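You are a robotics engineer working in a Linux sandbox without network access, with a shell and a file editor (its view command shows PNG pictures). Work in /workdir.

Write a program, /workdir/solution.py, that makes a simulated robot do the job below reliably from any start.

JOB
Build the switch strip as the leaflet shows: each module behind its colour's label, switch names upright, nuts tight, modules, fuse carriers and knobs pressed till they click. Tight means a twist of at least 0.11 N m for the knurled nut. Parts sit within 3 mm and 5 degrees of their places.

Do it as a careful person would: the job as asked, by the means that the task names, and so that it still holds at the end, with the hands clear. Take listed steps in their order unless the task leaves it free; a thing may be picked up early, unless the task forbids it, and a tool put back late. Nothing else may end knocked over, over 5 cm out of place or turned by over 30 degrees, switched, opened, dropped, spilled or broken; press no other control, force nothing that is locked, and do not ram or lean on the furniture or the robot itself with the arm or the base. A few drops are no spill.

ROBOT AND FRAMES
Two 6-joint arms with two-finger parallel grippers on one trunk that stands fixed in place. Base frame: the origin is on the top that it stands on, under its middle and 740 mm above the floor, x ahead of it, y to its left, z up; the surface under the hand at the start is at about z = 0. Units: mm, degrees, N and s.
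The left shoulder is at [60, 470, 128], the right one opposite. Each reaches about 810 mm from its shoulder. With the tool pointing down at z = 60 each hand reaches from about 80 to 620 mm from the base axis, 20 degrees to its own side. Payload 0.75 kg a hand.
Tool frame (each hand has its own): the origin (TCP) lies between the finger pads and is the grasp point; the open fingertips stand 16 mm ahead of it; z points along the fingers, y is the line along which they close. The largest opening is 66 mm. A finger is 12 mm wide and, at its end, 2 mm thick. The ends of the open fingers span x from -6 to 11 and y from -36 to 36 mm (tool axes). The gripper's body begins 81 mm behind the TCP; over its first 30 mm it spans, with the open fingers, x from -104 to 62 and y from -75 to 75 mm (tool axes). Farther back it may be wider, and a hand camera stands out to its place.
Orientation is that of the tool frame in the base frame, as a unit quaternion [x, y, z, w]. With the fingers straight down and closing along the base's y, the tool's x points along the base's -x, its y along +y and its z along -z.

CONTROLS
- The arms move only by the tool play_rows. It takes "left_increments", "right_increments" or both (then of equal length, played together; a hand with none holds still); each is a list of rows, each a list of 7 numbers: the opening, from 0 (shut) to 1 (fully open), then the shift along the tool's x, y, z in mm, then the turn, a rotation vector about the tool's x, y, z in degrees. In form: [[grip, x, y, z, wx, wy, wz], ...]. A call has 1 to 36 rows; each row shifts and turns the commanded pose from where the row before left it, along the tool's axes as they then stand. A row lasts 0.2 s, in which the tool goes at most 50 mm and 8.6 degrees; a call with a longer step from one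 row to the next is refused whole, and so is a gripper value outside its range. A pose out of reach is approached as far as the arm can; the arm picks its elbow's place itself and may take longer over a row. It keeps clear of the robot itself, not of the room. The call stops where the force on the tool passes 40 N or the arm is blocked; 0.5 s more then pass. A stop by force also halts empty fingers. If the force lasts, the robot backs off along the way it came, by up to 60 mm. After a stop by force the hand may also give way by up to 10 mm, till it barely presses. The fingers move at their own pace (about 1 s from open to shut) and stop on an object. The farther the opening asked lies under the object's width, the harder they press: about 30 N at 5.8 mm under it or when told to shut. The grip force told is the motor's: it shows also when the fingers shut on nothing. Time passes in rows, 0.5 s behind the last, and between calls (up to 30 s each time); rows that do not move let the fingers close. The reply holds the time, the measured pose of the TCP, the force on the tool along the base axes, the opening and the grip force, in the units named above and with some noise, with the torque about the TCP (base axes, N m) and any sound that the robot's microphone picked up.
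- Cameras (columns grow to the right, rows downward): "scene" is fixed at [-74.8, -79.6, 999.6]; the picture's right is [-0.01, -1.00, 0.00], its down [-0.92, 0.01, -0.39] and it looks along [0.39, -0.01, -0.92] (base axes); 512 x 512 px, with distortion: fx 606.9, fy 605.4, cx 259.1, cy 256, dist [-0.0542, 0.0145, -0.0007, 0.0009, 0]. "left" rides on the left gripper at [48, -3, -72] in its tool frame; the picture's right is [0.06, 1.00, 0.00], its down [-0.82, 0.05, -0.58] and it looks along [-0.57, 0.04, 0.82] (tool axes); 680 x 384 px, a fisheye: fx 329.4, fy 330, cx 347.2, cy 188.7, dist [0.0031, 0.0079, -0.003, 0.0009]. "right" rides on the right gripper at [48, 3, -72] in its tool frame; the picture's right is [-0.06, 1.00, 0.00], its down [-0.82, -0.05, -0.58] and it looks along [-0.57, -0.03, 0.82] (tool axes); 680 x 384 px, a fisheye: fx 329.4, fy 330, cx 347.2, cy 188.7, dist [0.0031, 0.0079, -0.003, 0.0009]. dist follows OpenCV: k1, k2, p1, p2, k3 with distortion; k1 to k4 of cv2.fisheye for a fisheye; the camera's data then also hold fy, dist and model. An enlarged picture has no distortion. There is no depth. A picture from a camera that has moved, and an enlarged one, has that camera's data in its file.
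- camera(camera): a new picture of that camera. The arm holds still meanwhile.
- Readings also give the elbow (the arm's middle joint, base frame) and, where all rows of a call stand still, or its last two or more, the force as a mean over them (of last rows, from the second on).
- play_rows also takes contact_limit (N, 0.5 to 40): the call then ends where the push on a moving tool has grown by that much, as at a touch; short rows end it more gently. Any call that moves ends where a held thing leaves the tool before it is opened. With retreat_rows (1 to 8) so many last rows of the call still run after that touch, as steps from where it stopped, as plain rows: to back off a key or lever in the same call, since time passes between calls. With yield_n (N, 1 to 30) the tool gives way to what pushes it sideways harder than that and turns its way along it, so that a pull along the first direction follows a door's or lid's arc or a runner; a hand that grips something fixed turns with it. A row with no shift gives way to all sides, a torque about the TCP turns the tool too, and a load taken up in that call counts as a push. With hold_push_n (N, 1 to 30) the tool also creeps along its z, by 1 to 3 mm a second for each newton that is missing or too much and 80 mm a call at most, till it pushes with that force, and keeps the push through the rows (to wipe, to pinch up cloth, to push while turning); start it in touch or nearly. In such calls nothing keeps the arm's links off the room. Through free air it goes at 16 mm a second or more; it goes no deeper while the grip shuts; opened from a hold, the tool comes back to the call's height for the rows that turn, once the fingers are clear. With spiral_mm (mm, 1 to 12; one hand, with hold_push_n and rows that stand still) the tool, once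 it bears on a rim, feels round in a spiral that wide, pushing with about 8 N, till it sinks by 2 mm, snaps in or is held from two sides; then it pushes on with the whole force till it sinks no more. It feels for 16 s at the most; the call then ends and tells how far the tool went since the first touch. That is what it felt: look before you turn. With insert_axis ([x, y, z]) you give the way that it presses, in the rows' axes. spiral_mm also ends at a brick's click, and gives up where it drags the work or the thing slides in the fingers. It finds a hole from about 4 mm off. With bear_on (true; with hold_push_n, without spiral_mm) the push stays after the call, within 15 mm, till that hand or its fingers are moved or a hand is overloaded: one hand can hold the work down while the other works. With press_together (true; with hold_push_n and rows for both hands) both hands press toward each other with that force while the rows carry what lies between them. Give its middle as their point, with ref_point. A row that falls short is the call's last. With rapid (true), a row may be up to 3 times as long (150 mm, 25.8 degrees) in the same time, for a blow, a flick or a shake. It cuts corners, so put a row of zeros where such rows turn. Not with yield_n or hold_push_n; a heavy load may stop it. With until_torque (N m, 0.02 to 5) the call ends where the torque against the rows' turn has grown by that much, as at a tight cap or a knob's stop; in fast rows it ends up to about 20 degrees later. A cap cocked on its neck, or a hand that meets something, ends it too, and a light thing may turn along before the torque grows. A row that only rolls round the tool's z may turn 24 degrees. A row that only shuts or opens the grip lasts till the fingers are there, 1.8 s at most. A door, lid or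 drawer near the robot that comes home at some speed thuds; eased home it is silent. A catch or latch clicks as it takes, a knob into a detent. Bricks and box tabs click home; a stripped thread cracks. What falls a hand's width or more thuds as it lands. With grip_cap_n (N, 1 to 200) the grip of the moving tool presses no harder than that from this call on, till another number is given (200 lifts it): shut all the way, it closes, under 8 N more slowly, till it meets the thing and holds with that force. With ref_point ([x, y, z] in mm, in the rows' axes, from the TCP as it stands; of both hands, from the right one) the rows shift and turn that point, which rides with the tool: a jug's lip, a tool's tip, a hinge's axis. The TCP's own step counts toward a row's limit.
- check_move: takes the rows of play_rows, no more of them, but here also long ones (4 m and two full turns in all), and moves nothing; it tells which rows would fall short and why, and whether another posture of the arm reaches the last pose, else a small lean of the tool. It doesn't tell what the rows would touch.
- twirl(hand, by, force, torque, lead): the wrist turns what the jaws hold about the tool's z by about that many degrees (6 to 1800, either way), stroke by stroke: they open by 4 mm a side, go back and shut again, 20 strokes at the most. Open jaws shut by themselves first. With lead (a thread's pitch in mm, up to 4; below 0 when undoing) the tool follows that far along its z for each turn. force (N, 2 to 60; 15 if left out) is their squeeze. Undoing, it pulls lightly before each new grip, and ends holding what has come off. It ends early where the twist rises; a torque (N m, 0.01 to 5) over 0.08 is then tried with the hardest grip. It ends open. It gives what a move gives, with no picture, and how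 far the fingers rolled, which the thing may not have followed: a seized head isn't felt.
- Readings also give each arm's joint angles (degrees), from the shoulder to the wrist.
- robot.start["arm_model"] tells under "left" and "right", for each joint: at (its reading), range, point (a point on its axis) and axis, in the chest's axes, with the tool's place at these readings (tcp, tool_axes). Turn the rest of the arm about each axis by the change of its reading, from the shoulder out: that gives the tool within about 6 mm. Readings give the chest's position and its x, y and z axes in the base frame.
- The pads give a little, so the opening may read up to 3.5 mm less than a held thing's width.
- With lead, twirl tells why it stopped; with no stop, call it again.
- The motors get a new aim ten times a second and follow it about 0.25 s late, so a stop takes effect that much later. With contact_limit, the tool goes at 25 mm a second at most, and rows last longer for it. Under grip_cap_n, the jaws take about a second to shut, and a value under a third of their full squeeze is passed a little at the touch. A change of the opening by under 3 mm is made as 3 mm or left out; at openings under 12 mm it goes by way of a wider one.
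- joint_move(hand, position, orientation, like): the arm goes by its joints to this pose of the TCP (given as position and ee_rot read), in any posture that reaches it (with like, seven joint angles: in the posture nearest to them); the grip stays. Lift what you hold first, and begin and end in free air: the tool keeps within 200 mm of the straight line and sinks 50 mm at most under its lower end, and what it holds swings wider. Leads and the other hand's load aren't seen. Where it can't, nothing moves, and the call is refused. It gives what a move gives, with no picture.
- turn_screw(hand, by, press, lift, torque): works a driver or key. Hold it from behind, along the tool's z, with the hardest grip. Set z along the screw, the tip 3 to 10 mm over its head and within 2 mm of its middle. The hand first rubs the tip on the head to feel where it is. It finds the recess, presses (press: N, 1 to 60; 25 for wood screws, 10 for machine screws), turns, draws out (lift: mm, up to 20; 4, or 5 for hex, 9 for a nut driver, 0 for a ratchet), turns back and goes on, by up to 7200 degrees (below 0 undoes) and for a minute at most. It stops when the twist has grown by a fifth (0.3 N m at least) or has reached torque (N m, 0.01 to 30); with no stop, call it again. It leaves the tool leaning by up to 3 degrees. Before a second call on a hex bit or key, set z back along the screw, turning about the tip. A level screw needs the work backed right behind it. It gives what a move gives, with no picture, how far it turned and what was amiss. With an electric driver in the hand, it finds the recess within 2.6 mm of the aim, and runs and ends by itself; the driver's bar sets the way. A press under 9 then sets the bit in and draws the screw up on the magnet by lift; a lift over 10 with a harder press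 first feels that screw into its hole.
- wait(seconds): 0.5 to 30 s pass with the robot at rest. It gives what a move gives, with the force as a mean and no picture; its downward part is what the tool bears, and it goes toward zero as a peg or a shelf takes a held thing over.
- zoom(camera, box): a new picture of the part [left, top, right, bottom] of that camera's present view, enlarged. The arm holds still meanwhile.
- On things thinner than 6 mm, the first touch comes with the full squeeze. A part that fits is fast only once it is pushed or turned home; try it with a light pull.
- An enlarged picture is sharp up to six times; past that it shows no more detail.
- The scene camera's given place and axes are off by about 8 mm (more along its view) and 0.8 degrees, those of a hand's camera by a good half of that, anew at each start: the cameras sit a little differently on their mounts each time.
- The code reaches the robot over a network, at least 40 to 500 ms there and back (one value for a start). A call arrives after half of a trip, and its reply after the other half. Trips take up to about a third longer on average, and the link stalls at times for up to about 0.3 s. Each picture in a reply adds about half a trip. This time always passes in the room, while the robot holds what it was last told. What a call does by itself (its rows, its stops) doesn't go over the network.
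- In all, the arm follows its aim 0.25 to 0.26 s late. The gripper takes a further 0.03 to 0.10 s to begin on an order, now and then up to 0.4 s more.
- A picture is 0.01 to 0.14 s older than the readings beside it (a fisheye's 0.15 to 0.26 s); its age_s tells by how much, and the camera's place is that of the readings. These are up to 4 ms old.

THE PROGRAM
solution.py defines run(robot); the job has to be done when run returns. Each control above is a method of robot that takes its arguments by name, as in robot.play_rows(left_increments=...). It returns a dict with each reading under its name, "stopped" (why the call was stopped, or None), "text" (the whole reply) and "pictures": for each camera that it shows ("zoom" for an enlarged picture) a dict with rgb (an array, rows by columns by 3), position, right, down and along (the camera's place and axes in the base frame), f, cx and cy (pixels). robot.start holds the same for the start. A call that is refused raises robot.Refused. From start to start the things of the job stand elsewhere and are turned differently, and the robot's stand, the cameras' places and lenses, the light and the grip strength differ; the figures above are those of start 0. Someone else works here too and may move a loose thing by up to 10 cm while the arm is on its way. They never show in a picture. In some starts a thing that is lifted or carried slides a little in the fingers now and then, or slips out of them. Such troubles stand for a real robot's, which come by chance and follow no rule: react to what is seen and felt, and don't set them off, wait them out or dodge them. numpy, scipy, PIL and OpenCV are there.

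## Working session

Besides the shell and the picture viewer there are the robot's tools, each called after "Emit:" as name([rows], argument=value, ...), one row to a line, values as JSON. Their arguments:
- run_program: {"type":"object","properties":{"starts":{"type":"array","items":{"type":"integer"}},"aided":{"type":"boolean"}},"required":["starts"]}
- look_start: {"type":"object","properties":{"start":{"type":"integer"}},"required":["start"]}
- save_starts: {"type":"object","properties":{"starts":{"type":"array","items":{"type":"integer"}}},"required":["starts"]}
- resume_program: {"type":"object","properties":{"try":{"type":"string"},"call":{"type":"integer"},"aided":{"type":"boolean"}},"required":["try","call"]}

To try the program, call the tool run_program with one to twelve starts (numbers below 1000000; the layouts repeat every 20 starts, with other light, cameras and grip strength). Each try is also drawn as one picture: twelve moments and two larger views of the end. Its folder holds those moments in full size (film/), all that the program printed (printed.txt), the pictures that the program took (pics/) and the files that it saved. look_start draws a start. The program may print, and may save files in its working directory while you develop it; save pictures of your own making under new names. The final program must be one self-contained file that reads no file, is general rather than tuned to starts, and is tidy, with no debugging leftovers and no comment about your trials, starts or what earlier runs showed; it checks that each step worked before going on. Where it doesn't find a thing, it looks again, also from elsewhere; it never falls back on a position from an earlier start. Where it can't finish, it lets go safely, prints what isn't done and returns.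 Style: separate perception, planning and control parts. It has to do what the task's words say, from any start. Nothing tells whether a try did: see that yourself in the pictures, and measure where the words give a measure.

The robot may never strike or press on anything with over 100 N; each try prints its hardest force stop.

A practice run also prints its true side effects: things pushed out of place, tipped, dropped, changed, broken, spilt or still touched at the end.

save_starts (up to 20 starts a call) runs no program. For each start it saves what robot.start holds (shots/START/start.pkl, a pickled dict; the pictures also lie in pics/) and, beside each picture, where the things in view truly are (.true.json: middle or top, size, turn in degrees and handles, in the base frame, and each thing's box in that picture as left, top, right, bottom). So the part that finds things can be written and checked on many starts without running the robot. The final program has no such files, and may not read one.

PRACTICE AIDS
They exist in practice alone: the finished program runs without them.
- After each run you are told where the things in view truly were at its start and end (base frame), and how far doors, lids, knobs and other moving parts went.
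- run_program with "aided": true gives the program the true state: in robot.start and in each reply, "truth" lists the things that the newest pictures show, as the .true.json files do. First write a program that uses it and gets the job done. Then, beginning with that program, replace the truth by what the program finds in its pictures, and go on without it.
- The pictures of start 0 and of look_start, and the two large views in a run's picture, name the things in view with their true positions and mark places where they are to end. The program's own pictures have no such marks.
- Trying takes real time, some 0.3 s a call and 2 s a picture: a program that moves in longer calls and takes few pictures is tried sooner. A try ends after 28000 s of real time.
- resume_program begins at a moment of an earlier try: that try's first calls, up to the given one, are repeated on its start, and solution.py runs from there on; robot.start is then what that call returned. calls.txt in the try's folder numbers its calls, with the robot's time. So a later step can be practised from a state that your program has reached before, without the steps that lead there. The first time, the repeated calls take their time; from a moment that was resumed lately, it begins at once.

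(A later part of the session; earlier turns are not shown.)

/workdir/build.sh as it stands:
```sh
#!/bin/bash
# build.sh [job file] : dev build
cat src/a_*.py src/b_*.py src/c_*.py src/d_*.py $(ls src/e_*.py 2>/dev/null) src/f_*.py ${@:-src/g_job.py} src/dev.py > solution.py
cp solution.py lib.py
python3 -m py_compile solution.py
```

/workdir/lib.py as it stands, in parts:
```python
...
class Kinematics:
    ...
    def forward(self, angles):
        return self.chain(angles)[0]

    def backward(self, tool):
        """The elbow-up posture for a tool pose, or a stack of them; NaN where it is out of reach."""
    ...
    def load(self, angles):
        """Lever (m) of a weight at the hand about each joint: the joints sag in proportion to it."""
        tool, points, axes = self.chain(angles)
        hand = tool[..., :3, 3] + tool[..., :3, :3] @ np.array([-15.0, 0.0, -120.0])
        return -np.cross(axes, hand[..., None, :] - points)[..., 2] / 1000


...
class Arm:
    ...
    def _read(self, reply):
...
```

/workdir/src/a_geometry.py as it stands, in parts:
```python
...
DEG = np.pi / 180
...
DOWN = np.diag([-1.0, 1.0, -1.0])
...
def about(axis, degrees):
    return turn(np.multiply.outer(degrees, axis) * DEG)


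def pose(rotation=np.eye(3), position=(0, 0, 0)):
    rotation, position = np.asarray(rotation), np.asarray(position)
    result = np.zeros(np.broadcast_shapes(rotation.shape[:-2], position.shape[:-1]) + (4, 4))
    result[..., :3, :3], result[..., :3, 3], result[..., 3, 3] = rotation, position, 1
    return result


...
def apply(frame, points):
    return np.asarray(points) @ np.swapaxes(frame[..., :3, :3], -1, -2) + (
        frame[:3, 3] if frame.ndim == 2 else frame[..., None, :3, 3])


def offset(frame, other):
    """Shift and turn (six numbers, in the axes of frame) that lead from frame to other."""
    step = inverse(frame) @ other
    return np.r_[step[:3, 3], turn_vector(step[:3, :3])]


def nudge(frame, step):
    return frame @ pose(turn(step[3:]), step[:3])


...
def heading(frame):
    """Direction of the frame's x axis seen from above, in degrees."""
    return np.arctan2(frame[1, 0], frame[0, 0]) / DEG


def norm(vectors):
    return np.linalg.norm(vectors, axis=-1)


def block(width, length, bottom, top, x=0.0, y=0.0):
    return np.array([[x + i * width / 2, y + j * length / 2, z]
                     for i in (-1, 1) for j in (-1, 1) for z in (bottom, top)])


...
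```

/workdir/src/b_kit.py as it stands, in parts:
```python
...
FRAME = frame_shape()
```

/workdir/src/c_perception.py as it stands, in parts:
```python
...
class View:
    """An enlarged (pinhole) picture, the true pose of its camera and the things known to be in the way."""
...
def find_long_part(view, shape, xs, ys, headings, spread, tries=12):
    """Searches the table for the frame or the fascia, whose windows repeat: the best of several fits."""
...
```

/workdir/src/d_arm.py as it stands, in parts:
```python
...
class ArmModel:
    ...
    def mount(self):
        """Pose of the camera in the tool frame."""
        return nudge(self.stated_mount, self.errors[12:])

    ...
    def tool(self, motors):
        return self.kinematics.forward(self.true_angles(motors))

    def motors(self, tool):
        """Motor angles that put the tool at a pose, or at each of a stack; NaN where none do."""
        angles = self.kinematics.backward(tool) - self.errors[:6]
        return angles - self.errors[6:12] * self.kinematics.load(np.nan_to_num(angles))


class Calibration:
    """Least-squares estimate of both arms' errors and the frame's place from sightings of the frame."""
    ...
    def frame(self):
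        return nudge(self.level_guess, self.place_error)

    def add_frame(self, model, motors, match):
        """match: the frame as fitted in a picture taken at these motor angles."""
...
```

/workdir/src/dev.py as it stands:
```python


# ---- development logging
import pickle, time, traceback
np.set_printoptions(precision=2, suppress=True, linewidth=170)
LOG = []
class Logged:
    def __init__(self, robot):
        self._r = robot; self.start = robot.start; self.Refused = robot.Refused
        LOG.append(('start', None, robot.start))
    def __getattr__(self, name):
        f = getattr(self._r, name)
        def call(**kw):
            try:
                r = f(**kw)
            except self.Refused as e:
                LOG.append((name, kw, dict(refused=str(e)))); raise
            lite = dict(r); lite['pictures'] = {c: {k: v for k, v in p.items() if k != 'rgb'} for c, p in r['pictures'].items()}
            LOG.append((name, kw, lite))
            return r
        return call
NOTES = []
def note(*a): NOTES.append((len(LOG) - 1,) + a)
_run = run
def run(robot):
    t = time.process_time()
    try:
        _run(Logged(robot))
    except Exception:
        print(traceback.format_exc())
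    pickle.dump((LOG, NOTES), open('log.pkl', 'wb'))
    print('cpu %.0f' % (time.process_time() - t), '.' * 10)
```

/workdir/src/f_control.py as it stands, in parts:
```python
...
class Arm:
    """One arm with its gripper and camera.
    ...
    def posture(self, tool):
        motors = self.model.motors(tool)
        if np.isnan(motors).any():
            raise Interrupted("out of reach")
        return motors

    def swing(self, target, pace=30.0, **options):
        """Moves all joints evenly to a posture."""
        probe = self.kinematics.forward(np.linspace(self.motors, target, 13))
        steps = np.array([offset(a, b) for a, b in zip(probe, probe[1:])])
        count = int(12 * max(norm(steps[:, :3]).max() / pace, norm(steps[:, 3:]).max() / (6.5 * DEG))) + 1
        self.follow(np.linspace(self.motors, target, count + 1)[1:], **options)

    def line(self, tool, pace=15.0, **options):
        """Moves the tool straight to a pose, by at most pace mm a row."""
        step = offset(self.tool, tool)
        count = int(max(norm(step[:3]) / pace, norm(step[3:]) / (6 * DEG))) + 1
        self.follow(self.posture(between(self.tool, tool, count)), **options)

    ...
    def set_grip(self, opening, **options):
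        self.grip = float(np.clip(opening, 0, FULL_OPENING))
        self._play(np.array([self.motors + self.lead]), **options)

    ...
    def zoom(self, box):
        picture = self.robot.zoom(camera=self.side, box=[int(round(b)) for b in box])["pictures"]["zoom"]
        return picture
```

```bash
cd /workdir && cat > e2.py <<'E'
def run(robot):
    arms={h:Arm(robot,h) for h in('left','right')}
    cal=Calibration([a.model for a in arms.values()])
    def park(a): a.swing(a.posture(pose(DOWN,[300,480 if a.side=='left' else -480,250])))
    def snap(a,tag,box=(130,0,560,300)):
        p=a.zoom(box); v=View(p,a.tool@a.model.mount); note('pic',tag,a.side,a.motors,a.opening); return v
    def ok(q): return ~np.isnan(q).any(-1)&(np.abs(q[...,[3,5]])<165*DEG).all(-1)&(q[...,4]<118*DEG)&(q[...,4]>25*DEG)&(q[...,2]>25*DEG)
    def lookpose(a,aim,yaw,ty,tx,d):
        # nearest feasible to the wish
        c=np.array(list(itertools.product(range(-60,61,15),range(-30,31,10),range(-30,31,10),(0,-30))),float)
        R=about(Z,yaw+c[:,0])@DOWN@about(Y,ty+c[:,1])@about(X,tx+c[:,2]); m=a.model.mount
        ray=R@(m[:3,:3]@np.array([0,-.31,.95])); T=pose(R,aim-ray*(d+c[:,3:])-R@m[:3,3]); q=a.model.motors(T)
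        hull=apply(T,block(170,150,-120,-81,-21)); good=ok(q)&(T[:,2,3]>100)&(hull[...,2].min(1)>110)&((hull[...,0]<455+(hull[...,2])*.15)|(hull[...,2]>330)).all(1)&(ray[:,2]<-.7)
        cost=np.where(good,norm(c/(30,10,10,30)),np.inf); k=cost.argmin()
        return q[k] if good[k] else None
    park(arms['left'])
    for h in ('right','left'):
        a=arms[h]; sg=1 if h=='left' else -1
        if h=='right':
            a.swing(a.posture(pose(DOWN,[290,-80,270])),rest=2); v=snap(a,'first',(90,0,600,300))
            m=find_long_part(v,FRAME,np.arange(220,460,4),np.arange(-300,160,4),np.arange(-108,-71,3),(20,20,20,5,5,5))
        else:
            f=cal.frame; q=lookpose(a,apply(f,[-60,0,30]),-45,0,0,250); a.swing(q,rest=2); v=snap(a,'first')
            m=find_long_part(v,FRAME,f[0,3]+np.arange(-48,49,4),f[1,3]+np.arange(-48,49,4),heading(f)+np.arange(-6,7,3),(20,20,20,5,5,5))
        print(h,'first',round(m.support,2),m.count); cal.add_frame(a.model,a.motors,m)
        for yaw,ty,tx,along,d in ((0,0,0,-sg*70,200),(sg*-90,0,0,-sg*60,190),(sg*-170,10,sg*20,-sg*80,220),(sg*70,0,0,-sg*110,190),(sg*-60,-25,0,-sg*60,220)):
            q=lookpose(a,apply(cal.frame,[along,0,30]),yaw,ty,tx,d)
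            if q is None: print('skip',yaw); continue
            a.swing(q,rest=2); v=snap(a,'cal')
            f=cal.frame; m=find_long_part(v,FRAME,f[0,3]+np.arange(-20,21,4),f[1,3]+np.arange(-20,21,4),heading(f)+np.arange(-3,4,3),(20,20,20,5,5,5),5)
            e=offset(v.camera@m.seen,f)/(1,1,1,DEG,DEG,DEG)
            if m.support>.7: cal.add_frame(a.model,a.motors,m)
            note('cal',h,m.support,m.count,e,offset(a.tool@a.model.mount@m.seen,cal.frame)/(1,1,1,DEG,DEG,DEG))
        note('model',h,a.model.errors.copy(),cal.frame)
        yc=-310 if h=='right' else 160
        for x in (428,308,188,68):
            T=pose(DOWN,[x,yc,260]); a.swing(a.posture(T),rest=2); snap(a,'survey',(110,0,580,300))
        if robot.start['truth'][0]['centre'][0] in (446,368,454,437):
            T=pose(DOWN,[200,sg*330,140]); a.swing(a.posture(T))
            for g in (66,48,30,12):
                a.set_grip(g); a.set_grip(g); snap(a,'fingers'); snap(a,'fingertips',(200,60,500,260))
            a.set_grip(66)
            rng=np.random.default_rng(0); T=pose(DOWN,[300,sg*100,110]); a.swing(a.posture(T))
            for k in range(8):
                T=nudge(T,rng.normal(size=6)*(1,1,1,.3*DEG,.3*DEG,.3*DEG)*(3 if k%2 else .7))
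                for i in range(4):
                    a.line(T,rest=2); note('servo',h,k,i,a.trace,offset(a.tool,T))
        park(a)
    print(cal.frame[:3,3],heading(cal.frame))
    note('end',{h:(a.model.errors,a.model.stated_mount) for h,a in arms.items()},cal.frame)
E
./build.sh e2.py
```

```text
(no output)
```

Emit:
run_program(starts=[0,1], aided=true)

```text
start 0: the program ran to its end; ended at 242 s after 147 calls; force stops 0; side effects: none; picture: runs/007_start0/film.png
truly, at the start (base frame, mm): brass fascia middle [446.0, -132.0, 7.0], turned -89.0 degrees; red switch module middle [432.0, -339.0, 20.0], turned -100.0 degrees; yellow switch module middle [363.0, 101.0, 20.0], turned -115.0 degrees; blue switch module middle [139.0, 102.0, 20.0], turned -93.0 degrees; green switch module middle [254.0, 78.0, 20.0], turned -85.0 degrees; white pilot lamp middle [327.0, -411.0, 12.0], turned 113.0 degrees; orange fuse holder middle [284.0, 201.0, 12.0], turned 50.0 degrees; brown fuse holder middle [206.0, -229.0, 12.0], turned -44.0 degrees; black dimmer module middle [138.0, -285.0, 30.0], turned -119.0 degrees; teal dimmer module middle [415.0, 177.0, 12.0], turned -7.0 degrees; orange fuse carrier middle [311.0, -299.0, 14.0], turned -55.0 degrees; brown fuse carrier middle [298.0, -228.0, 14.0], turned -125.0 degrees; knurled nut middle [287.0, -6.0, 5.0], turned -113.0 degrees; knurled nut middle [293.0, -75.0, 5.0], turned -108.0 degrees; dimmer knob middle [292.0, -156.0, 9.0], turned -111.0 degrees; dimmer knob middle [231.0, 2.0, 9.0], turned -82.0 degrees
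truly, at the end (base frame, mm): brass fascia middle [446.0, -132.0, 7.0], turned -89.0 degrees; red switch module middle [432.0, -339.0, 20.0], turned -100.0 degrees; yellow switch module middle [363.0, 101.0, 20.0], turned -115.0 degrees; blue switch module middle [139.0, 102.0, 20.0], turned -93.0 degrees; green switch module middle [254.0, 78.0, 20.0], turned -85.0 degrees; white pilot lamp middle [327.0, -411.0, 12.0], turned 113.0 degrees; orange fuse holder middle [284.0, 201.0, 12.0], turned 50.0 degrees; brown fuse holder middle [206.0, -229.0, 12.0], turned -44.0 degrees; black dimmer module middle [138.0, -285.0, 30.0], turned -119.0 degrees; teal dimmer module middle [415.0, 177.0, 12.0], turned -7.0 degrees; orange fuse carrier middle [311.0, -299.0, 14.0], turned -55.0 degrees; brown fuse carrier middle [298.0, -228.0, 14.0], turned -125.0 degrees; knurled nut middle [287.0, -6.0, 5.0], turned -113.0 degrees; knurled nut middle [293.0, -75.0, 5.0], turned -108.0 degrees; dimmer knob middle [292.0, -156.0, 9.0], turned -111.0 degrees; dimmer knob middle [231.0, 2.0, 9.0], turned -82.0 degrees
right first 0.91 808
left first 0.83 744
[ 347.21 -105.02   -0.25] -91.19686295308492
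cpu 4 ..........

start 1: the program ran to its end; ended at 236 s after 147 calls; force stops 0; side effects: none; picture: runs/007_start1/film.png
truly, at the start (base frame, mm): brass fascia middle [454.0, -6.0, 7.0], turned 88.0 degrees; red switch module middle [443.0, -294.0, 12.0], turned -180.0 degrees; yellow switch module middle [344.0, 149.0, 20.0], turned -112.0 degrees; blue switch module middle [160.0, 182.0, 20.0], turned -109.0 degrees; green switch module middle [284.0, 61.0, 12.0], turned -41.0 degrees; white pilot lamp middle [200.0, -383.0, 12.0], turned -92.0 degrees; orange fuse holder middle [103.0, -179.0, 12.0], turned -99.0 degrees; brown fuse holder middle [318.0, -395.0, 12.0], turned -57.0 degrees; black dimmer module middle [259.0, -317.0, 30.0], turned -101.0 degrees; teal dimmer module middle [268.0, 133.0, 30.0], turned -122.0 degrees; orange fuse carrier middle [324.0, -304.0, 14.0], turned -77.0 degrees; brown fuse carrier middle [190.0, -163.0, 6.0], turned 62.0 degrees; knurled nut middle [257.0, -11.0, 5.0], turned 112.0 degrees; knurled nut middle [272.0, -76.0, 5.0], turned -92.0 degrees; dimmer knob middle [281.0, -143.0, 9.0], turned -66.0 degrees; dimmer knob middle [195.0, -27.0, 9.0], turned -61.0 degrees
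truly, at the end (base frame, mm): brass fascia middle [454.0, -6.0, 7.0], turned 88.0 degrees; red switch module middle [443.0, -294.0, 12.0], turned -180.0 degrees; yellow switch module middle [344.0, 149.0, 20.0], turned -112.0 degrees; blue switch module middle [160.0, 182.0, 20.0], turned -109.0 degrees; green switch module middle [284.0, 61.0, 12.0], turned -41.0 degrees; white pilot lamp middle [200.0, -383.0, 12.0], turned -92.0 degrees; orange fuse holder middle [103.0, -179.0, 12.0], turned -99.0 degrees; brown fuse holder middle [318.0, -395.0, 12.0], turned -57.0 degrees; black dimmer module middle [259.0, -317.0, 30.0], turned -101.0 degrees; teal dimmer module middle [268.0, 133.0, 30.0], turned -122.0 degrees; orange fuse carrier middle [324.0, -304.0, 14.0], turned -77.0 degrees; brown fuse carrier middle [190.0, -163.0, 6.0], turned 62.0 degrees; knurled nut middle [257.0, -11.0, 5.0], turned 112.0 degrees; knurled nut middle [272.0, -76.0, 5.0], turned -92.0 degrees; dimmer knob middle [281.0, -143.0, 9.0], turned -66.0 degrees; dimmer knob middle [195.0, -27.0, 9.0], turned -61.0 degrees
right first 0.95 808
left first 0.91 726
[ 356.92 -101.83    0.65] -90.21739434970766
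cpu 4 ..........
```

```bash
cd /workdir && cat > tmp/s.py <<'E'
import sys; sys.path.insert(0,'.')
from lib import *
for r in sys.argv[1:]:
    L,N=pickle.load(open(f'runs/{r}/log.pkl','rb'))
    for n in N:
        if n[1]=='cal': print(n[2],round(n[3],2),n[4],n[5],n[6])
        if n[1]=='model': e=n[3]; print(n[2],e[:6]/DEG,e[6:12]/DEG,e[12:15],e[15:]/DEG,n[4][:3,3],heading(n[4]))
        if n[1]=='servo':
            b,lb,t,l,m,la=n[5]
            print(n[2:5],'want',(t-b)/DEG,'miss',(t-m)/DEG,n[6]/(1,1,1,DEG,DEG,DEG))
E
python3 tmp/s.py 007_start0 | cut -c1-200
```

```text
right 0.9 643 [ 1.09 -1.93 -1.21  0.34 -0.26  0.7 ] [ 0.03 -0.02 -0.1   0.   -0.    0.06]
right 0.99 695 [-8.42 -3.39  0.09  0.15  0.3   0.06] [-0.12 -0.1  -0.09  0.01  0.04  0.05]
right 0.75 670 [-1.73  0.3  -0.11  0.26  0.11  0.06] [-0.21 -0.    0.08  0.05  0.03 -0.03]
right 0.99 377 [-0.06 -0.32 -0.47 -0.02 -0.21  0.06] [ 0.   -0.15 -0.24 -0.02 -0.13  0.04]
right 0.96 672 [-0.27 -0.67  0.48  0.01  0.08  0.1 ] [-0.21 -0.36  0.2   0.02  0.05  0.06]
right [ 0.01 -0.1   0.12 -1.82  2.82 -0.21] [ 0.   -0.23  0.13 -0.09  1.58  0.  ] [-2.77  4.72  2.21] [0.38 0.08 0.07] [ 343.44 -104.99    0.16] -90.71747403426754
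('right', 0, 0) want [-0.5  -0.3   0.11  0.82 -0.02 -0.4 ] miss [ 0.05 -0.27  0.13 -0.2  -0.38 -0.2 ] [-0.68  0.49 -1.43 -0.34 -0.44 -0.3 ]
('right', 0, 1) want [ 0.05 -0.27  0.13 -0.2  -0.38 -0.2 ] miss [0.05 0.13 0.02 0.31 0.02 0.2 ] [ 1.33  0.6   1.09 -0.02  0.34  0.23]
('right', 0, 2) want [0.05 0.13 0.02 0.31 0.02 0.2 ] miss [ 0.07  0.14 -0.03 -0.29 -0.26 -0.1 ] [-0.92  0.61  0.89  0.02 -0.31 -0.25]
('right', 0, 3) want [ 0.07  0.14 -0.03 -0.29 -0.26 -0.1 ] miss [ 0.07  0.   -0.05  0.11  0.45  0.1 ] [ 1.47 -0.6  -0.26  0.28  0.31  0.06]
('right', 1, 0) want [ 0.64 -0.87  0.87  0.25 -0.86  0.67] miss [ 0.09 -0.22  0.18 -0.53 -0.37  0.27] [-1.17 -0.16 -0.84 -0.08 -0.65  0.02]
('right', 1, 1) want [ 0.09 -0.22  0.18 -0.53 -0.37  0.27] miss [-0.11 -0.05  0.15  0.43 -0.08 -0.13] [ 0.76 -0.06  0.38 -0.2   0.36  0.1 ]
('right', 1, 2) want [-0.11 -0.05  0.15  0.43 -0.08 -0.13] miss [-0.08  0.11 -0.08 -0.15  0.02 -0.03] [-1.1  -0.37  0.45  0.12 -0.1  -0.  ]
('right', 1, 3) want [-0.08  0.11 -0.08 -0.15  0.02 -0.03] miss [ 0.08  0.1  -0.09  0.07  0.04  0.07] [0.55 0.63 0.34 0.01 0.09 0.01]
('right', 2, 0) want [-0.11  0.06 -0.2   0.06  0.01 -0.18] miss [-0.09 -0.02  0.04  0.07 -0.1  -0.18] [-0.47 -0.14  0.07 -0.09  0.01 -0.07]
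('right', 2, 1) want [-0.09 -0.02  0.04  0.07 -0.1  -0.18] miss [-0.01 -0.07 -0.18 -0.34  0.27  0.12] [-1.02 -0.64 -1.42  0.19 -0.26  0.02]
('right', 2, 2) want [-0.01 -0.07 -0.18 -0.34  0.27  0.12] miss [-0.03 -0.03  0.21  0.55 -0.46 -0.08] [ 1.01  1.32  0.81 -0.52  0.29  0.11]
('right', 2, 3) want [-0.03 -0.03  0.21  0.55 -0.46 -0.08] miss [ 0.04 -0.08  0.13 -0.36  0.18  0.22] [-0.1  -1.55  0.02  0.38 -0.17  0.07]
('right', 3, 0) want [ 0.92  0.73 -1.2  -1.59  1.43  1.77] miss [-0.08 -0.05  0.1   0.41 -0.27 -0.53] [ 0.44  0.8   0.12 -0.39  0.23 -0.34]
('right', 3, 1) want [-0.08 -0.05  0.1   0.41 -0.27 -0.53] miss [-0.06 -0.04 -0.13 -0.38  0.5   0.27] [-0.96 -1.83 -0.94  0.47 -0.14  0.22]
('right', 3, 2) want [-0.06 -0.04 -0.13 -0.38  0.5   0.27] miss [-0.04  0.16 -0.11  0.33 -0.39 -0.23] [-0.25  2.    0.64 -0.46  0.1  -0.1 ]
('right', 3, 3) want [-0.04  0.16 -0.11  0.33 -0.39 -0.23] miss [ 0.02 -0.13  0.18 -0.29 -0.   -0.03] [-0.24 -1.12 -0.09  0.19 -0.21 -0.14]
('right', 4, 0) want [ 0.09 -0.34  0.41 -0.27 -0.23  0.08] miss [ 0.03 -0.11 -0.24  0.15  0.34  0.08] [ 0.54  0.38 -2.07 -0.08  0.11  0.1 ]
('right', 4, 1) want [ 0.03 -0.11 -0.24  0.15  0.34  0.08] miss [ 0.03  0.12 -0.11 -0.15 -0.06  0.08] [-0.61  0.5   0.32  0.03 -0.16  0.  ]
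('right', 4, 2) want [ 0.03  0.12 -0.11 -0.15 -0.06  0.08] miss [ 0.04  0.1  -0.04  0.25  0.53 -0.02] [ 1.81 -0.85  0.57  0.38  0.5   0.01]
('right', 4, 3) want [ 0.04  0.1  -0.04  0.25  0.53 -0.02] miss [-0.03 -0.13  0.33 -0.38 -0.83  0.38] [-1.94  0.37  0.6  -0.36 -0.64  0.29]
('right', 5, 0) want [-0.37  0.37 -0.55 -0.46  0.06  0.37] miss [-0.1   0.2  -0.35  0.27  0.09 -0.33] [-0.59  1.23 -0.19 -0.18  0.19 -0.15]
('right', 5, 1) want [-0.1   0.2  -0.35  0.27  0.09 -0.33] miss [-0.02 -0.14  0.26 -0.04  0.07 -0.13] [ 0.46 -1.4   0.21  0.18  0.06 -0.12]
('right', 5, 2) want [-0.02 -0.14  0.26 -0.04  0.07 -0.13] miss [ 0.08 -0.15  0.07  0.16 -0.12  0.37] [ 0.95  0.7  -0.82 -0.25  0.03  0.33]
('right', 5, 3) want [ 0.08 -0.15  0.07  0.16 -0.12  0.37] miss [ 0.04  0.32 -0.56 -0.16  0.68 -0.13] [-0.36  0.12 -0.32  0.45  0.09 -0.2 ]
('right', 6, 0) want [ 0.16  0.47 -0.67 -0.56  0.78  0.42] miss [ 0.02 -0.13  0.44  0.17 -0.62  0.02] [ 0.61  0.43  1.22 -0.35 -0.02  0.03]
('right', 6, 1) want [ 0.02 -0.13  0.44  0.17 -0.62  0.02] miss [-0.02 -0.04 -0.15 -0.25  0.39  0.02] [-0.61 -1.07 -1.06  0.3  -0.11 -0.02]
('right', 6, 2) want [-0.02 -0.04 -0.15 -0.25  0.39  0.02] miss [-0.02 -0.01  0.22  0.15 -0.44 -0.08] [ 0.13  0.62  1.01 -0.28  0.01 -0.03]
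('right', 6, 3) want [-0.02 -0.01  0.22  0.15 -0.44 -0.08] miss [-0.01 -0.01 -0.03  0.05  0.19 -0.08] [ 0.34 -0.39 -0.26  0.1   0.12 -0.06]
('right', 7, 0) want [ 0.01  0.29 -0.33  1.38  0.59  1.35] miss [ 0.01  0.1  -0.17 -0.12  0.16  0.25] [-0.43  0.03 -0.1   0.13 -0.06  0.22]
('right', 7, 1) want [ 0.01  0.1  -0.17 -0.12  0.16  0.25] miss [ 0.05 -0.03  0.19  0.1  -0.19 -0.05] [ 0.75  0.11  0.75 -0.07  0.07 -0.07]
('right', 7, 2) want [ 0.05 -0.03  0.19  0.1  -0.19 -0.05] miss [ 0.03 -0.06 -0.13 -0.31  0.42  0.15] [-0.35 -1.14 -1.12  0.35 -0.15  0.04]
('right', 7, 3) want [ 0.03 -0.06 -0.13 -0.31  0.42  0.15] miss [-0.01 -0.05  0.48  0.37 -0.58 -0.25] [ 1.23  0.33  2.09 -0.3   0.25 -0.15]
left 0.91 590 [-5.86 -9.64 -0.23  0.49 -0.06 -0.04] [-0.08 -0.09  0.44  0.17 -0.01  0.  ]
left 0.99 680 [ 1.   -0.67 -0.84  0.18  0.44 -0.01] [ 0.07  0.05 -0.06  0.1   0.05  0.02]
left 0.99 644 [ 0.2  -0.11 -0.05  0.1   0.26  0.1 ] [0.04 0.03 0.11 0.06 0.06 0.03]
left 0.99 358 [-0.29 -0.06 -0.13  0.17  0.12  0.01] [-0.14  0.04 -0.06  0.13  0.07  0.01]
left 0.9 665 [ 0.01 -0.24 -0.52  0.1   0.01 -0.01] [ 0.1  -0.09 -0.11  0.09 -0.01 -0.01]
left [-2.45  0.47 -0.3   3.61 -3.08  0.87] [ 0.    0.01  0.14  0.1  -0.25  0.  ] [-3.3   5.8  -0.19] [0.13 0.12 0.12] [ 347.21 -105.02   -0.25] -91.19686295308492
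('left', 0, 0) want [-0.14 -0.93  0.75 -0.33 -0.71  0.4 ] miss [ 0.   -0.28  0.12  0.19  0.   -0.1 ] [-0.26  0.8  -1.52  0.03 -0.23 -0.05]
('left', 0, 1) want [ 0.   -0.28  0.12  0.19  0.   -0.1 ] miss [ 0.01 -0.18  0.06 -0.31 -0.12  0.2 ] [ 0.72 -0.7  -1.08  0.37  0.12  0.11]
('left', 0, 2) want [ 0.01 -0.18  0.06 -0.31 -0.12  0.2 ] miss [-0.    0.    0.07  0.38 -0.15 -0.4 ] [-1.16  0.53  0.37 -0.13 -0.35 -0.29]
('left', 0, 3) want [-0.    0.    0.07  0.38 -0.15 -0.4 ] miss [ 0.15  0.07 -0.15 -0.54  0.2   0.7 ] [ 0.56 -0.34 -0.23  0.17  0.5   0.4 ]
('left', 1, 0) want [-0.58 -0.45  0.24  0.59  1.01 -0.29] miss [-0.03  0.24 -0.16  0.16  0.01 -0.29] [-0.6  -0.45  1.06 -0.16 -0.08 -0.21]
('left', 1, 1) want [-0.03  0.24 -0.16  0.16  0.01 -0.29] miss [ 0.01  0.24 -0.14 -0.02  0.03 -0.19] [-0.29 -0.44  1.11 -0.1   0.08 -0.21]
('left', 1, 2) want [ 0.01  0.24 -0.14 -0.02  0.03 -0.19] miss [ 0.04 -0.39  0.39  0.59 -0.41  0.11] [-1.76  1.6  -0.99  0.04 -0.7   0.22]
('left', 1, 3) want [ 0.04 -0.39  0.39  0.59 -0.41  0.11] miss [ 0.02 -0.13  0.09 -0.51  0.35 -0.19] [ 2.17  0.57 -0.52 -0.01  0.59 -0.36]
('left', 2, 0) want [ 0.11  0.06 -0.37 -0.33  0.69 -0.22] miss [ 0.1   0.02 -0.21  0.17 -0.15  0.28] [-2.   -0.59 -0.89  0.2  -0.32  0.22]
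('left', 2, 1) want [ 0.1   0.02 -0.21  0.17 -0.15  0.28] miss [ 0.13  0.04  0.06 -0.12  0.12 -0.32] [-0.12  0.92  0.58 -0.12  0.21 -0.48]
('left', 2, 2) want [ 0.13  0.04  0.06 -0.12  0.12 -0.32] miss [-0.07 -0.   -0.14  0.58 -0.16  0.48] [-1.89 -0.29 -0.76 -0.04 -0.64  0.7 ]
('left', 2, 3) want [-0.07 -0.   -0.14  0.58 -0.16  0.48] miss [-0.06 -0.04  0.2  -0.52  0.39 -0.62] [ 3.16  0.75  0.66 -0.2   0.72 -0.69]
('left', 3, 0) want [ 0.09 -1.55  2.39 -0.67 -1.65 -0.12] miss [ 0.07  0.05 -0.13  0.22 -0.16  0.58] [-1.71 -0.35 -0.29  0.09 -0.31  0.58]
('left', 3, 1) want [ 0.07  0.05 -0.13  0.22 -0.16  0.58] miss [-0.01 -0.16  0.27 -0.27 -0.11 -0.42] [ 1.31  0.21  0.13  0.14  0.21 -0.49]
('left', 3, 2) want [-0.01 -0.16  0.27 -0.27 -0.11 -0.42] miss [-0.03  0.2  -0.22  0.42  0.11  0.18] [-1.31  0.06  0.4  -0.29 -0.29  0.34]
('left', 3, 3) want [-0.03  0.2  -0.22  0.42  0.11  0.18] miss [-0.04  0.21 -0.22 -0.48  0.01 -0.02] [ 1.07 -1.88  0.5   0.25  0.39 -0.12]
('left', 4, 0) want [-0.19  0.18 -0.27 -0.29  0.21 -0.18] miss [ 0.02 -0.39  0.42  0.22 -0.41  0.02] [-0.49  0.92 -0.87  0.21 -0.39  0.06]
('left', 4, 1) want [ 0.02 -0.39  0.42  0.22 -0.41  0.02] miss [-0.06  0.27 -0.4  -0.07  0.7   0.02] [ 0.82  0.1   0.05 -0.45  0.36  0.05]
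('left', 4, 2) want [-0.06  0.27 -0.4  -0.07  0.7   0.02] miss [ 0.   -0.04  0.08  0.01 -0.41 -0.18] [-0.61 -0.87  0.1   0.31 -0.21 -0.18]
('left', 4, 3) want [ 0.   -0.04  0.08  0.01 -0.41 -0.18] miss [-0.   -0.06  0.01  0.31  0.02  0.22] [-0.81  0.59 -0.38 -0.13 -0.27  0.31]
('left', 5, 0) want [ 0.48  0.12 -0.37 -0.15 -0.1   1.16] miss [0.08 0.09 0.08 0.16 0.2  0.06] [-0.32  1.58  1.07 -0.39  0.08  0.03]
('left', 5, 1) want [0.08 0.09 0.08 0.16 0.2  0.06] miss [-0.09 -0.06  0.09 -0.13 -0.44 -0.64] [ 0.3  -1.55 -0.    0.41 -0.12 -0.59]
('left', 5, 2) want [-0.09 -0.06  0.09 -0.13 -0.44 -0.64] miss [-0.16 -0.02 -0.09  0.28 -0.05  0.16] [-0.12 -0.7  -0.64 -0.01 -0.31  0.4 ]
('left', 5, 3) want [-0.16 -0.02 -0.09  0.28 -0.05  0.16] miss [ 0.24  0.17 -0.07 -0.52  0.37  0.26] [ 0.52  0.91  1.02 -0.14  0.68 -0.13]
('left', 6, 0) want [ 0.26  0.01  0.3  -0.47 -0.23  0.59] miss [ 0.12  0.1  -0.19  0.21  0.18  0.09] [-1.51  0.69 -0.12 -0.2  -0.12  0.03]
('left', 6, 1) want [ 0.12  0.1  -0.19  0.21  0.18  0.09] miss [-0.19  0.12 -0.19  0.05 -0.03 -0.31] [ 0.5  -1.56 -0.06  0.06 -0.09 -0.11]
('left', 6, 2) want [-0.19  0.12 -0.19  0.05 -0.03 -0.31] miss [-0.04 -0.06  0.5  -0.47 -0.25  0.69] [2.53 0.33 1.99 0.09 0.48 0.59]
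('left', 6, 3) want [-0.04 -0.06  0.5  -0.47 -0.25  0.69] miss [ 0.11  0.27 -0.59  0.61  0.3  -0.41] [-3.42  0.11 -0.86 -0.31 -0.49 -0.34]
('left', 7, 0) want [ 0.27  0.18 -0.28 -0.35  1.06  1.79] miss [ 0.05 -0.16  0.42 -0.22 -0.38 -0.01] [ 0.69  0.4   0.93  0.21  0.1  -0.12]
('left', 7, 1) want [ 0.05 -0.16  0.42 -0.22 -0.38 -0.01] miss [ 0.01 -0.07 -0.02  0.06  0.3  -0.21] [ 0.35  0.91 -0.66 -0.21  0.08 -0.2 ]
('left', 7, 2) want [ 0.01 -0.07 -0.02  0.06  0.3  -0.21] miss [-0.12  0.03 -0.09 -0.05 -0.27  0.09] [ 0.05 -1.74 -0.22  0.3  -0.16  0.19]
('left', 7, 3) want [-0.12  0.03 -0.09 -0.05 -0.27  0.09] miss [-0.09  0.05  0.17  0.26  0.23 -0.01] [ 0.86  1.47  1.26 -0.52  0.07  0.16]
```

View /workdir/runs/007_start0/film.png

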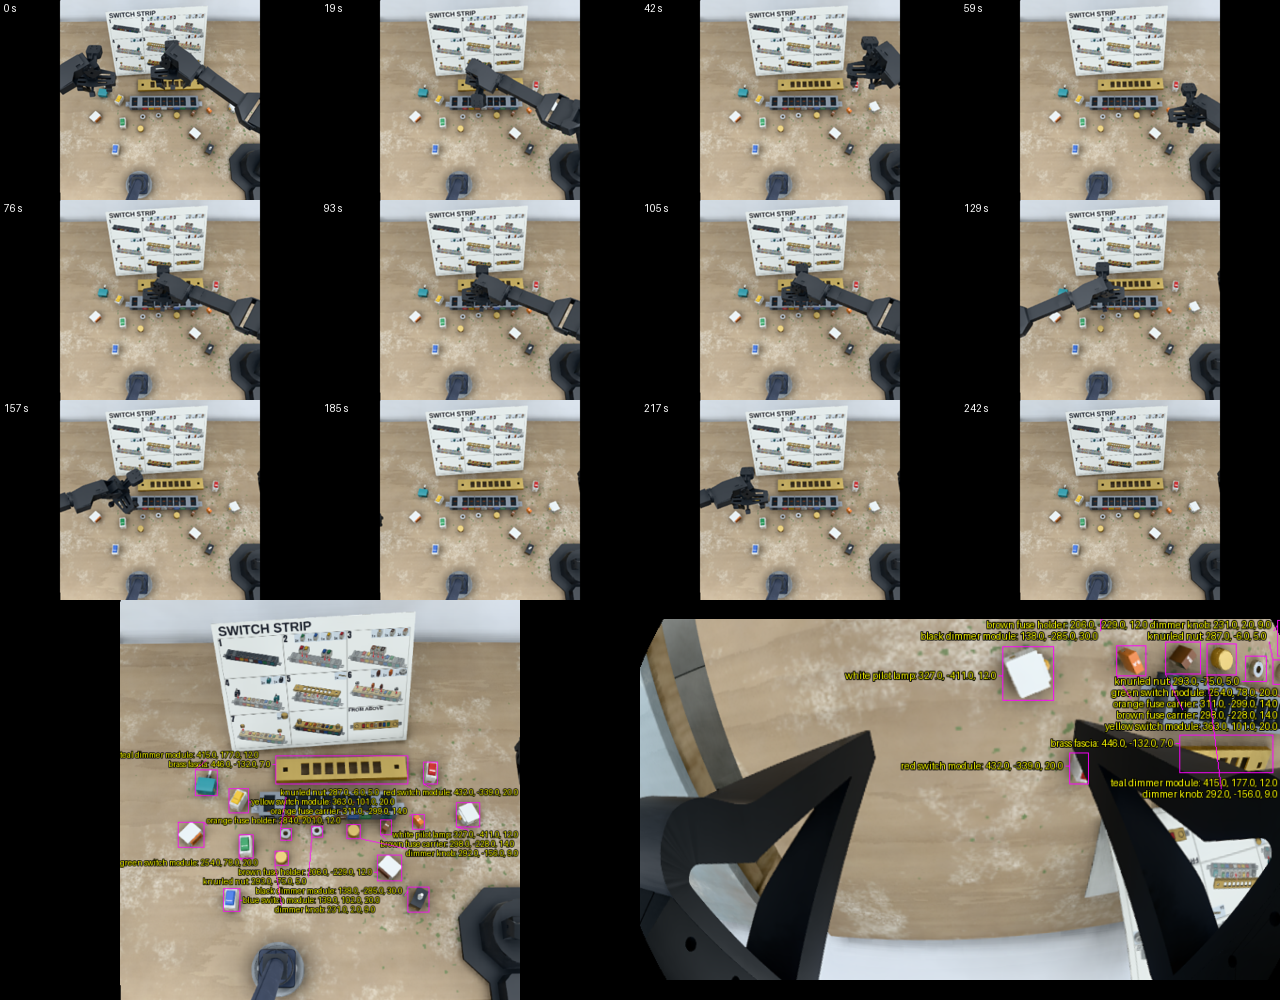

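```bash
cd /workdir && cat > tmp/s2.py <<'E'
import sys; sys.path.insert(0,'.')
from lib import *
r,h=sys.argv[1:3]
L,N=pickle.load(open(f'runs/{r}/log.pkl','rb'))
class R: start=L[0][2]
a=Arm(R,h); K=a.kinematics
C=K.forward(a.motors); prev=a.motors; pc=a.motors
for i,(n,kw,rep) in enumerate(L):
    if n=='play_rows' and f'{h}_increments' in kw:
        for row in kw[f'{h}_increments']: C=nudge(C,np.array(row[1:])*(1,1,1,DEG,DEG,DEG))
        a._read(rep); c=K.backward(C)
        print(i,len(kw[f'{h}_increments']),'dc',np.clip((c-pc)/DEG,-9,9),'dm',np.clip((a.motors-prev)/DEG,-9,9),'lead',(c-a.motors)/DEG); prev=a.motors; pc=c
E
python3 tmp/s2.py 007_start0 right | cut -c1-200; sed -n 60,64p runs/007_start0/calls.txt | cut -c1-400
```

```text
2 5 dc [ 7.7   5.54 -9.   -0.33  9.    8.23] dm [ 7.78  4.97 -9.   -0.56  9.    7.9 ] lead [-0.08  0.57 -0.53  0.24 -0.16  0.33]
4 8 dc [-9.   -9.    9.    1.89 -9.   -9.  ] dm [-9. -9.  9.  2. -9. -9.] lead [-0.28 -0.62  0.23  0.13 -0.1  -0.43]
6 16 dc [-1.15  3.57 -2.86  0.37 -0.03 -9.  ] dm [-1.06  2.33 -2.05  0.42 -0.15 -9.  ] lead [-0.37  0.63 -0.57  0.08  0.02 -0.28]
8 16 dc [ 9.  9. -9. -9.  9. -9.] dm [ 8.89  9.   -9.   -9.    9.   -9.  ] lead [ 0.23  0.33 -0.32 -0.12  0.13 -0.43]
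10 36 dc [-9. -9.  9.  9. -9.  9.] dm [-9. -9.  9.  9. -9.  9.] lead [-0.43 -0.6   0.28  0.    0.1   0.68]
11 4 dc [-0.68 -0.99  1.53  0.91 -1.33  9.  ] dm [-0.75 -0.98  1.6   0.88 -1.51  9.  ] lead [-0.36 -0.61  0.22  0.03  0.28  0.44]
13 23 dc [-3.54 -9.    9.    9.   -9.   -9.  ] dm [-3.63 -9.    9.    9.   -9.   -9.  ] lead [-0.27 -0.29  0.24 -0.38  0.04  0.07]
15 13 dc [-9.  9. -9. -9.  9.  9.] dm [-9.  9. -9. -9.  9.  9.] lead [-0.07  0.28 -0.35 -0.8   0.02  0.58]
17 7 dc [ 9.   -9.    9.   -0.13 -4.46  9.  ] dm [ 9.   -9.    9.   -0.41 -4.49  9.  ] lead [ 0.45 -0.25  0.28 -0.51  0.05  0.74]
19 7 dc [ 9.   -9.    9.    1.01  3.59  9.  ] dm [ 9.   -9.    9.    0.36  3.1   9.  ] lead [0.2  0.18 0.19 0.13 0.54 0.26]
21 7 dc [ 9.   -8.32  5.22  0.55  3.44  9.  ] dm [ 9.   -8.54  5.41 -0.46  3.44  9.  ] lead [-0.96  0.39  0.01  1.14  0.54 -0.9 ]
23 8 dc [-9.   9.   9.  -0.4 -9.  -9. ] dm [-9.   9.   9.   1.1 -9.  -9. ] lead [ 0.55  0.63  0.31 -0.37  0.21  0.67]
24 1 dc [0. 0. 0. 0. 0. 0.] dm [0. 0. 0. 0. 0. 0.] lead [ 0.55  0.63  0.31 -0.37  0.21  0.67]
25 1 dc [0. 0. 0. 0. 0. 0.] dm [0. 0. 0. 0. 0. 0.] lead [ 0.55  0.63  0.31 -0.37  0.21  0.67]
28 1 dc [0. 0. 0. 0. 0. 0.] dm [ 0.09  0.09 -0.03 -0.31 -0.    0.  ] lead [ 0.46  0.54  0.34 -0.06  0.22  0.67]
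29 1 dc [0. 0. 0. 0. 0. 0.] dm [0. 0. 0. 0. 0. 0.] lead [ 0.46  0.54  0.34 -0.06  0.22  0.67]
32 1 dc [0. 0. 0. 0. 0. 0.] dm [-0.07 -0.04  0.06  0.33  0.07 -0.1 ] lead [ 0.53  0.58  0.28 -0.39  0.15  0.77]
33 1 dc [0. 0. 0. 0. 0. 0.] dm [0. 0. 0. 0. 0. 0.] lead [ 0.53  0.58  0.28 -0.39  0.15  0.77]
36 1 dc [0. 0. 0. 0. 0. 0.] dm [ 0.09  0.04  0.04 -0.31 -0.08  0.  ] lead [ 0.44  0.54  0.25 -0.08  0.23  0.77]
37 1 dc [0. 0. 0. 0. 0. 0.] dm [0. 0. 0. 0. 0. 0.] lead [ 0.44  0.54  0.25 -0.08  0.23  0.77]
40 1 dc [0. 0. 0. 0. 0. 0.] dm [-0.02  0.02  0.06 -0.02 -0.18 -0.1 ] lead [ 0.46  0.52  0.18 -0.06  0.4   0.87]
41 10 dc [ 9.    9.   -9.   -1.07 -0.77  9.  ] dm [ 9.    9.   -9.   -1.28 -0.54  9.  ] lead [ 0.06  0.56 -0.55  0.15  0.17  0.29]
42 3 dc [-1.07 -1.53  1.07  1.32 -0.01 -1.11] dm [-0.55 -0.03 -0.01  1.02  0.36 -0.2 ] lead [-0.46 -0.94  0.53  0.44 -0.2  -0.62]
43 3 dc [ 0.61 -0.27  0.13 -0.7  -0.38 -0.2 ] dm [-0.01 -0.4   0.1  -0.5  -0.4  -0.4 ] lead [ 0.15 -0.82  0.55  0.25 -0.19 -0.41]
44 3 dc [0.06 1.37 0.03 0.81 0.42 0.92] dm [-0.01 -0.01  0.06  0.59  0.27  0.3 ] lead [ 0.23  0.56  0.52  0.46 -0.04  0.21]
45 3 dc [ 0.07  0.13 -0.96 -0.79 -0.66 -0.81] dm [-0.    0.14  0.02 -0.4  -0.7  -0.2 ] lead [ 0.3   0.56 -0.45  0.07  0.   -0.41]
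46 3 dc [ 0.63 -2.11  1.81  0.75 -0.85  1.39] dm [ 0.55 -0.65  0.69  0.78 -0.49  0.4 ] lead [ 0.38 -0.91  0.67  0.05 -0.36  0.58]
47 3 dc [ 0.09 -0.22  0.18 -1.03 -0.37  0.27] dm [ 0.2  -0.17  0.03 -0.96 -0.29  0.4 ] lead [ 0.28 -0.95  0.82 -0.02 -0.44  0.45]
48 3 dc [-0.67 -0.05  0.16  0.94 -0.09 -0.86] dm [-0.03 -0.16  0.23  0.59 -0.1  -0.1 ] lead [-0.37 -0.85  0.75  0.33 -0.42 -0.32]
49 3 dc [-0.08  1.35 -1.04 -0.65  0.42 -0.03] dm [-0.16  0.01  0.01 -0.22 -0.02 -0.1 ] lead [-0.29  0.49 -0.3  -0.11  0.02 -0.25]
50 3 dc [-0.11  0.06 -0.2   0.56  0.   -0.18] dm [-0.02  0.08 -0.24 -0.01  0.1   0.  ] lead [-0.38  0.47 -0.25  0.46 -0.08 -0.43]
51 3 dc [-0.09 -0.01  1.    0.07 -0.4  -0.18] dm [-0.08  0.05  0.22  0.41 -0.36 -0.3 ] lead [-0.39  0.41  0.53  0.12 -0.11 -0.32]
52 3 dc [-0.01 -1.24 -1.15 -0.84  0.67  0.84] dm [ 0.02 -0.04 -0.39 -0.89  0.73  0.2 ] lead [-0.42 -0.79 -0.23  0.16 -0.17  0.32]
53 3 dc [-0.03 -0.02  1.16  1.05 -0.86 -0.81] dm [-0.07  0.05  0.08  0.91 -0.64 -0.3 ] lead [-0.38 -0.86  0.85  0.3  -0.39 -0.2 ]
54 3 dc [ 1.48  1.98 -2.16 -2.09  1.84  2.49] dm [ 1.    0.78 -1.3  -2.    1.71  2.3 ] lead [ 0.11  0.33 -0.01  0.22 -0.26 -0.  ]
55 3 dc [-0.65 -1.29  1.06  0.92 -0.67 -1.27] dm [-0.02 -0.01  0.23  0.79 -0.77 -0.8 ] lead [-0.52 -0.94  0.82  0.35 -0.16 -0.47]
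56 3 dc [-0.06 -0.04 -1.09 -0.88  0.89  0.99] dm [-0.02 -0.19 -0.02 -0.71  0.88  0.5 ] lead [-0.57 -0.79 -0.26  0.18 -0.15  0.01]
57 3 dc [-0.03  1.4  -0.13  0.83 -0.78 -0.96] dm [-0.06  0.28 -0.29  0.62 -0.39 -0.2 ] lead [-0.53  0.33 -0.09  0.39 -0.54 -0.75]
58 3 dc [ 0.65 -1.59  1.38 -0.77 -0.24  0.8 ] dm [ 0.06 -0.23  0.65 -0.42 -0.57  0.  ] lead [ 0.05 -1.03  0.64  0.04 -0.21  0.05]
59 3 dc [ 0.03 -0.11 -1.2   0.65  0.74  0.08] dm [-0.   -0.23 -0.12  0.3   0.4   0.  ] lead [ 0.08 -0.91 -0.44  0.38  0.14  0.13]
60 3 dc [ 0.04  1.36 -0.12 -0.66 -0.46  0.08] dm [-0.    0.01 -0.07 -0.4  -0.59  0.1 ] lead [ 0.12  0.44 -0.48  0.13  0.26  0.11]
61 3 dc [ 0.04  0.1  -0.04  0.74  0.93 -0.74] dm [ 0.06  0.24 -0.37  0.63  1.35 -0.4 ] lead [ 0.09  0.3  -0.15  0.24 -0.16 -0.23]
62 3 dc [-0.93  0.36 -0.54 -0.96  0.06  1.09] dm [-0.27  0.16 -0.2  -0.73 -0.03  0.7 ] lead [-0.57  0.5  -0.5   0.01 -0.08  0.17]
63 3 dc [-0.1   0.2  -0.35  0.77  0.09 -1.05] dm [-0.08  0.34 -0.61  0.31  0.02 -0.2 ] lead [-0.59  0.36 -0.24  0.47 -0.01 -0.68]
64 3 dc [-0.03 -1.38  1.22 -0.54  0.06 -0.13] dm [-0.11  0.01  0.18 -0.2   0.18 -0.5 ] lead [-0.51 -1.03  0.79  0.14 -0.13 -0.31]
65 3 dc [ 0.65 -0.15  0.07  0.66 -0.52  1.09] dm [ 0.05 -0.47  0.63  0.32 -0.79  0.5 ] lead [ 0.09 -0.71  0.23  0.47  0.15  0.28]
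66 3 dc [ 0.16  1.7  -1.62 -1.06  1.18  0.41] dm [ 0.14  0.59 -1.11 -0.73  1.4   0.4 ] lead [ 0.11  0.4  -0.29  0.14 -0.08  0.29]
67 3 dc [ 0.01 -1.37  1.4   0.67 -1.02  0.01] dm [ 0.04 -0.09  0.59  0.42 -1.01  0.  ] lead [ 0.08 -0.88  0.52  0.39 -0.08  0.3 ]
68 3 dc [-0.59 -0.04 -1.11 -0.75  0.79  0.01] dm [-0.01 -0.03 -0.37 -0.4   0.83  0.1 ] lead [-0.5  -0.89 -0.22  0.04 -0.12  0.22]
69 3 dc [-0.01 -0.01  1.17  0.65 -0.84 -0.73] dm [-0.01 -0.    0.25  0.1  -0.63  0.  ] lead [-0.5  -0.89  0.69  0.6  -0.33 -0.51]
70 3 dc [ 0.58  1.53 -1.29  1.38  0.99  2.08] dm [ 0.01  0.19 -0.16  1.5   0.43  1.1 ] lead [ 0.07  0.44 -0.44  0.47  0.23  0.47]
71 3 dc [ 0.01  0.1  -0.17 -0.62  0.16  0.25] dm [-0.04  0.12 -0.36 -0.22  0.35  0.3 ] lead [ 0.12  0.41 -0.25  0.07  0.05  0.42]
72 3 dc [ 0.05 -0.02  1.15  0.6  -0.59 -0.77] dm [ 0.02  0.04  0.32  0.41 -0.61 -0.2 ] lead [ 0.15  0.36  0.59  0.26  0.07 -0.15]
73 3 dc [ 0.03 -1.23 -1.11 -0.82  0.83  0.87] dm [ 0.03 -0.02 -0.61 -0.69  1.    0.4 ] lead [ 0.14 -0.85  0.08  0.13 -0.1   0.32]
74 20 dc [-9. -9.  9.  1.  9. -9.] dm [-9.  -9.   9.   2.3  9.  -9. ] lead [ 0.58 -0.16 -0.08 -1.17  0.38  0.63]
60 96.1 s play_rows
61 97.5 s play_rows
62 99.0 s play_rows
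63 100.4 s play_rows
64 101.8 s play_rows
```

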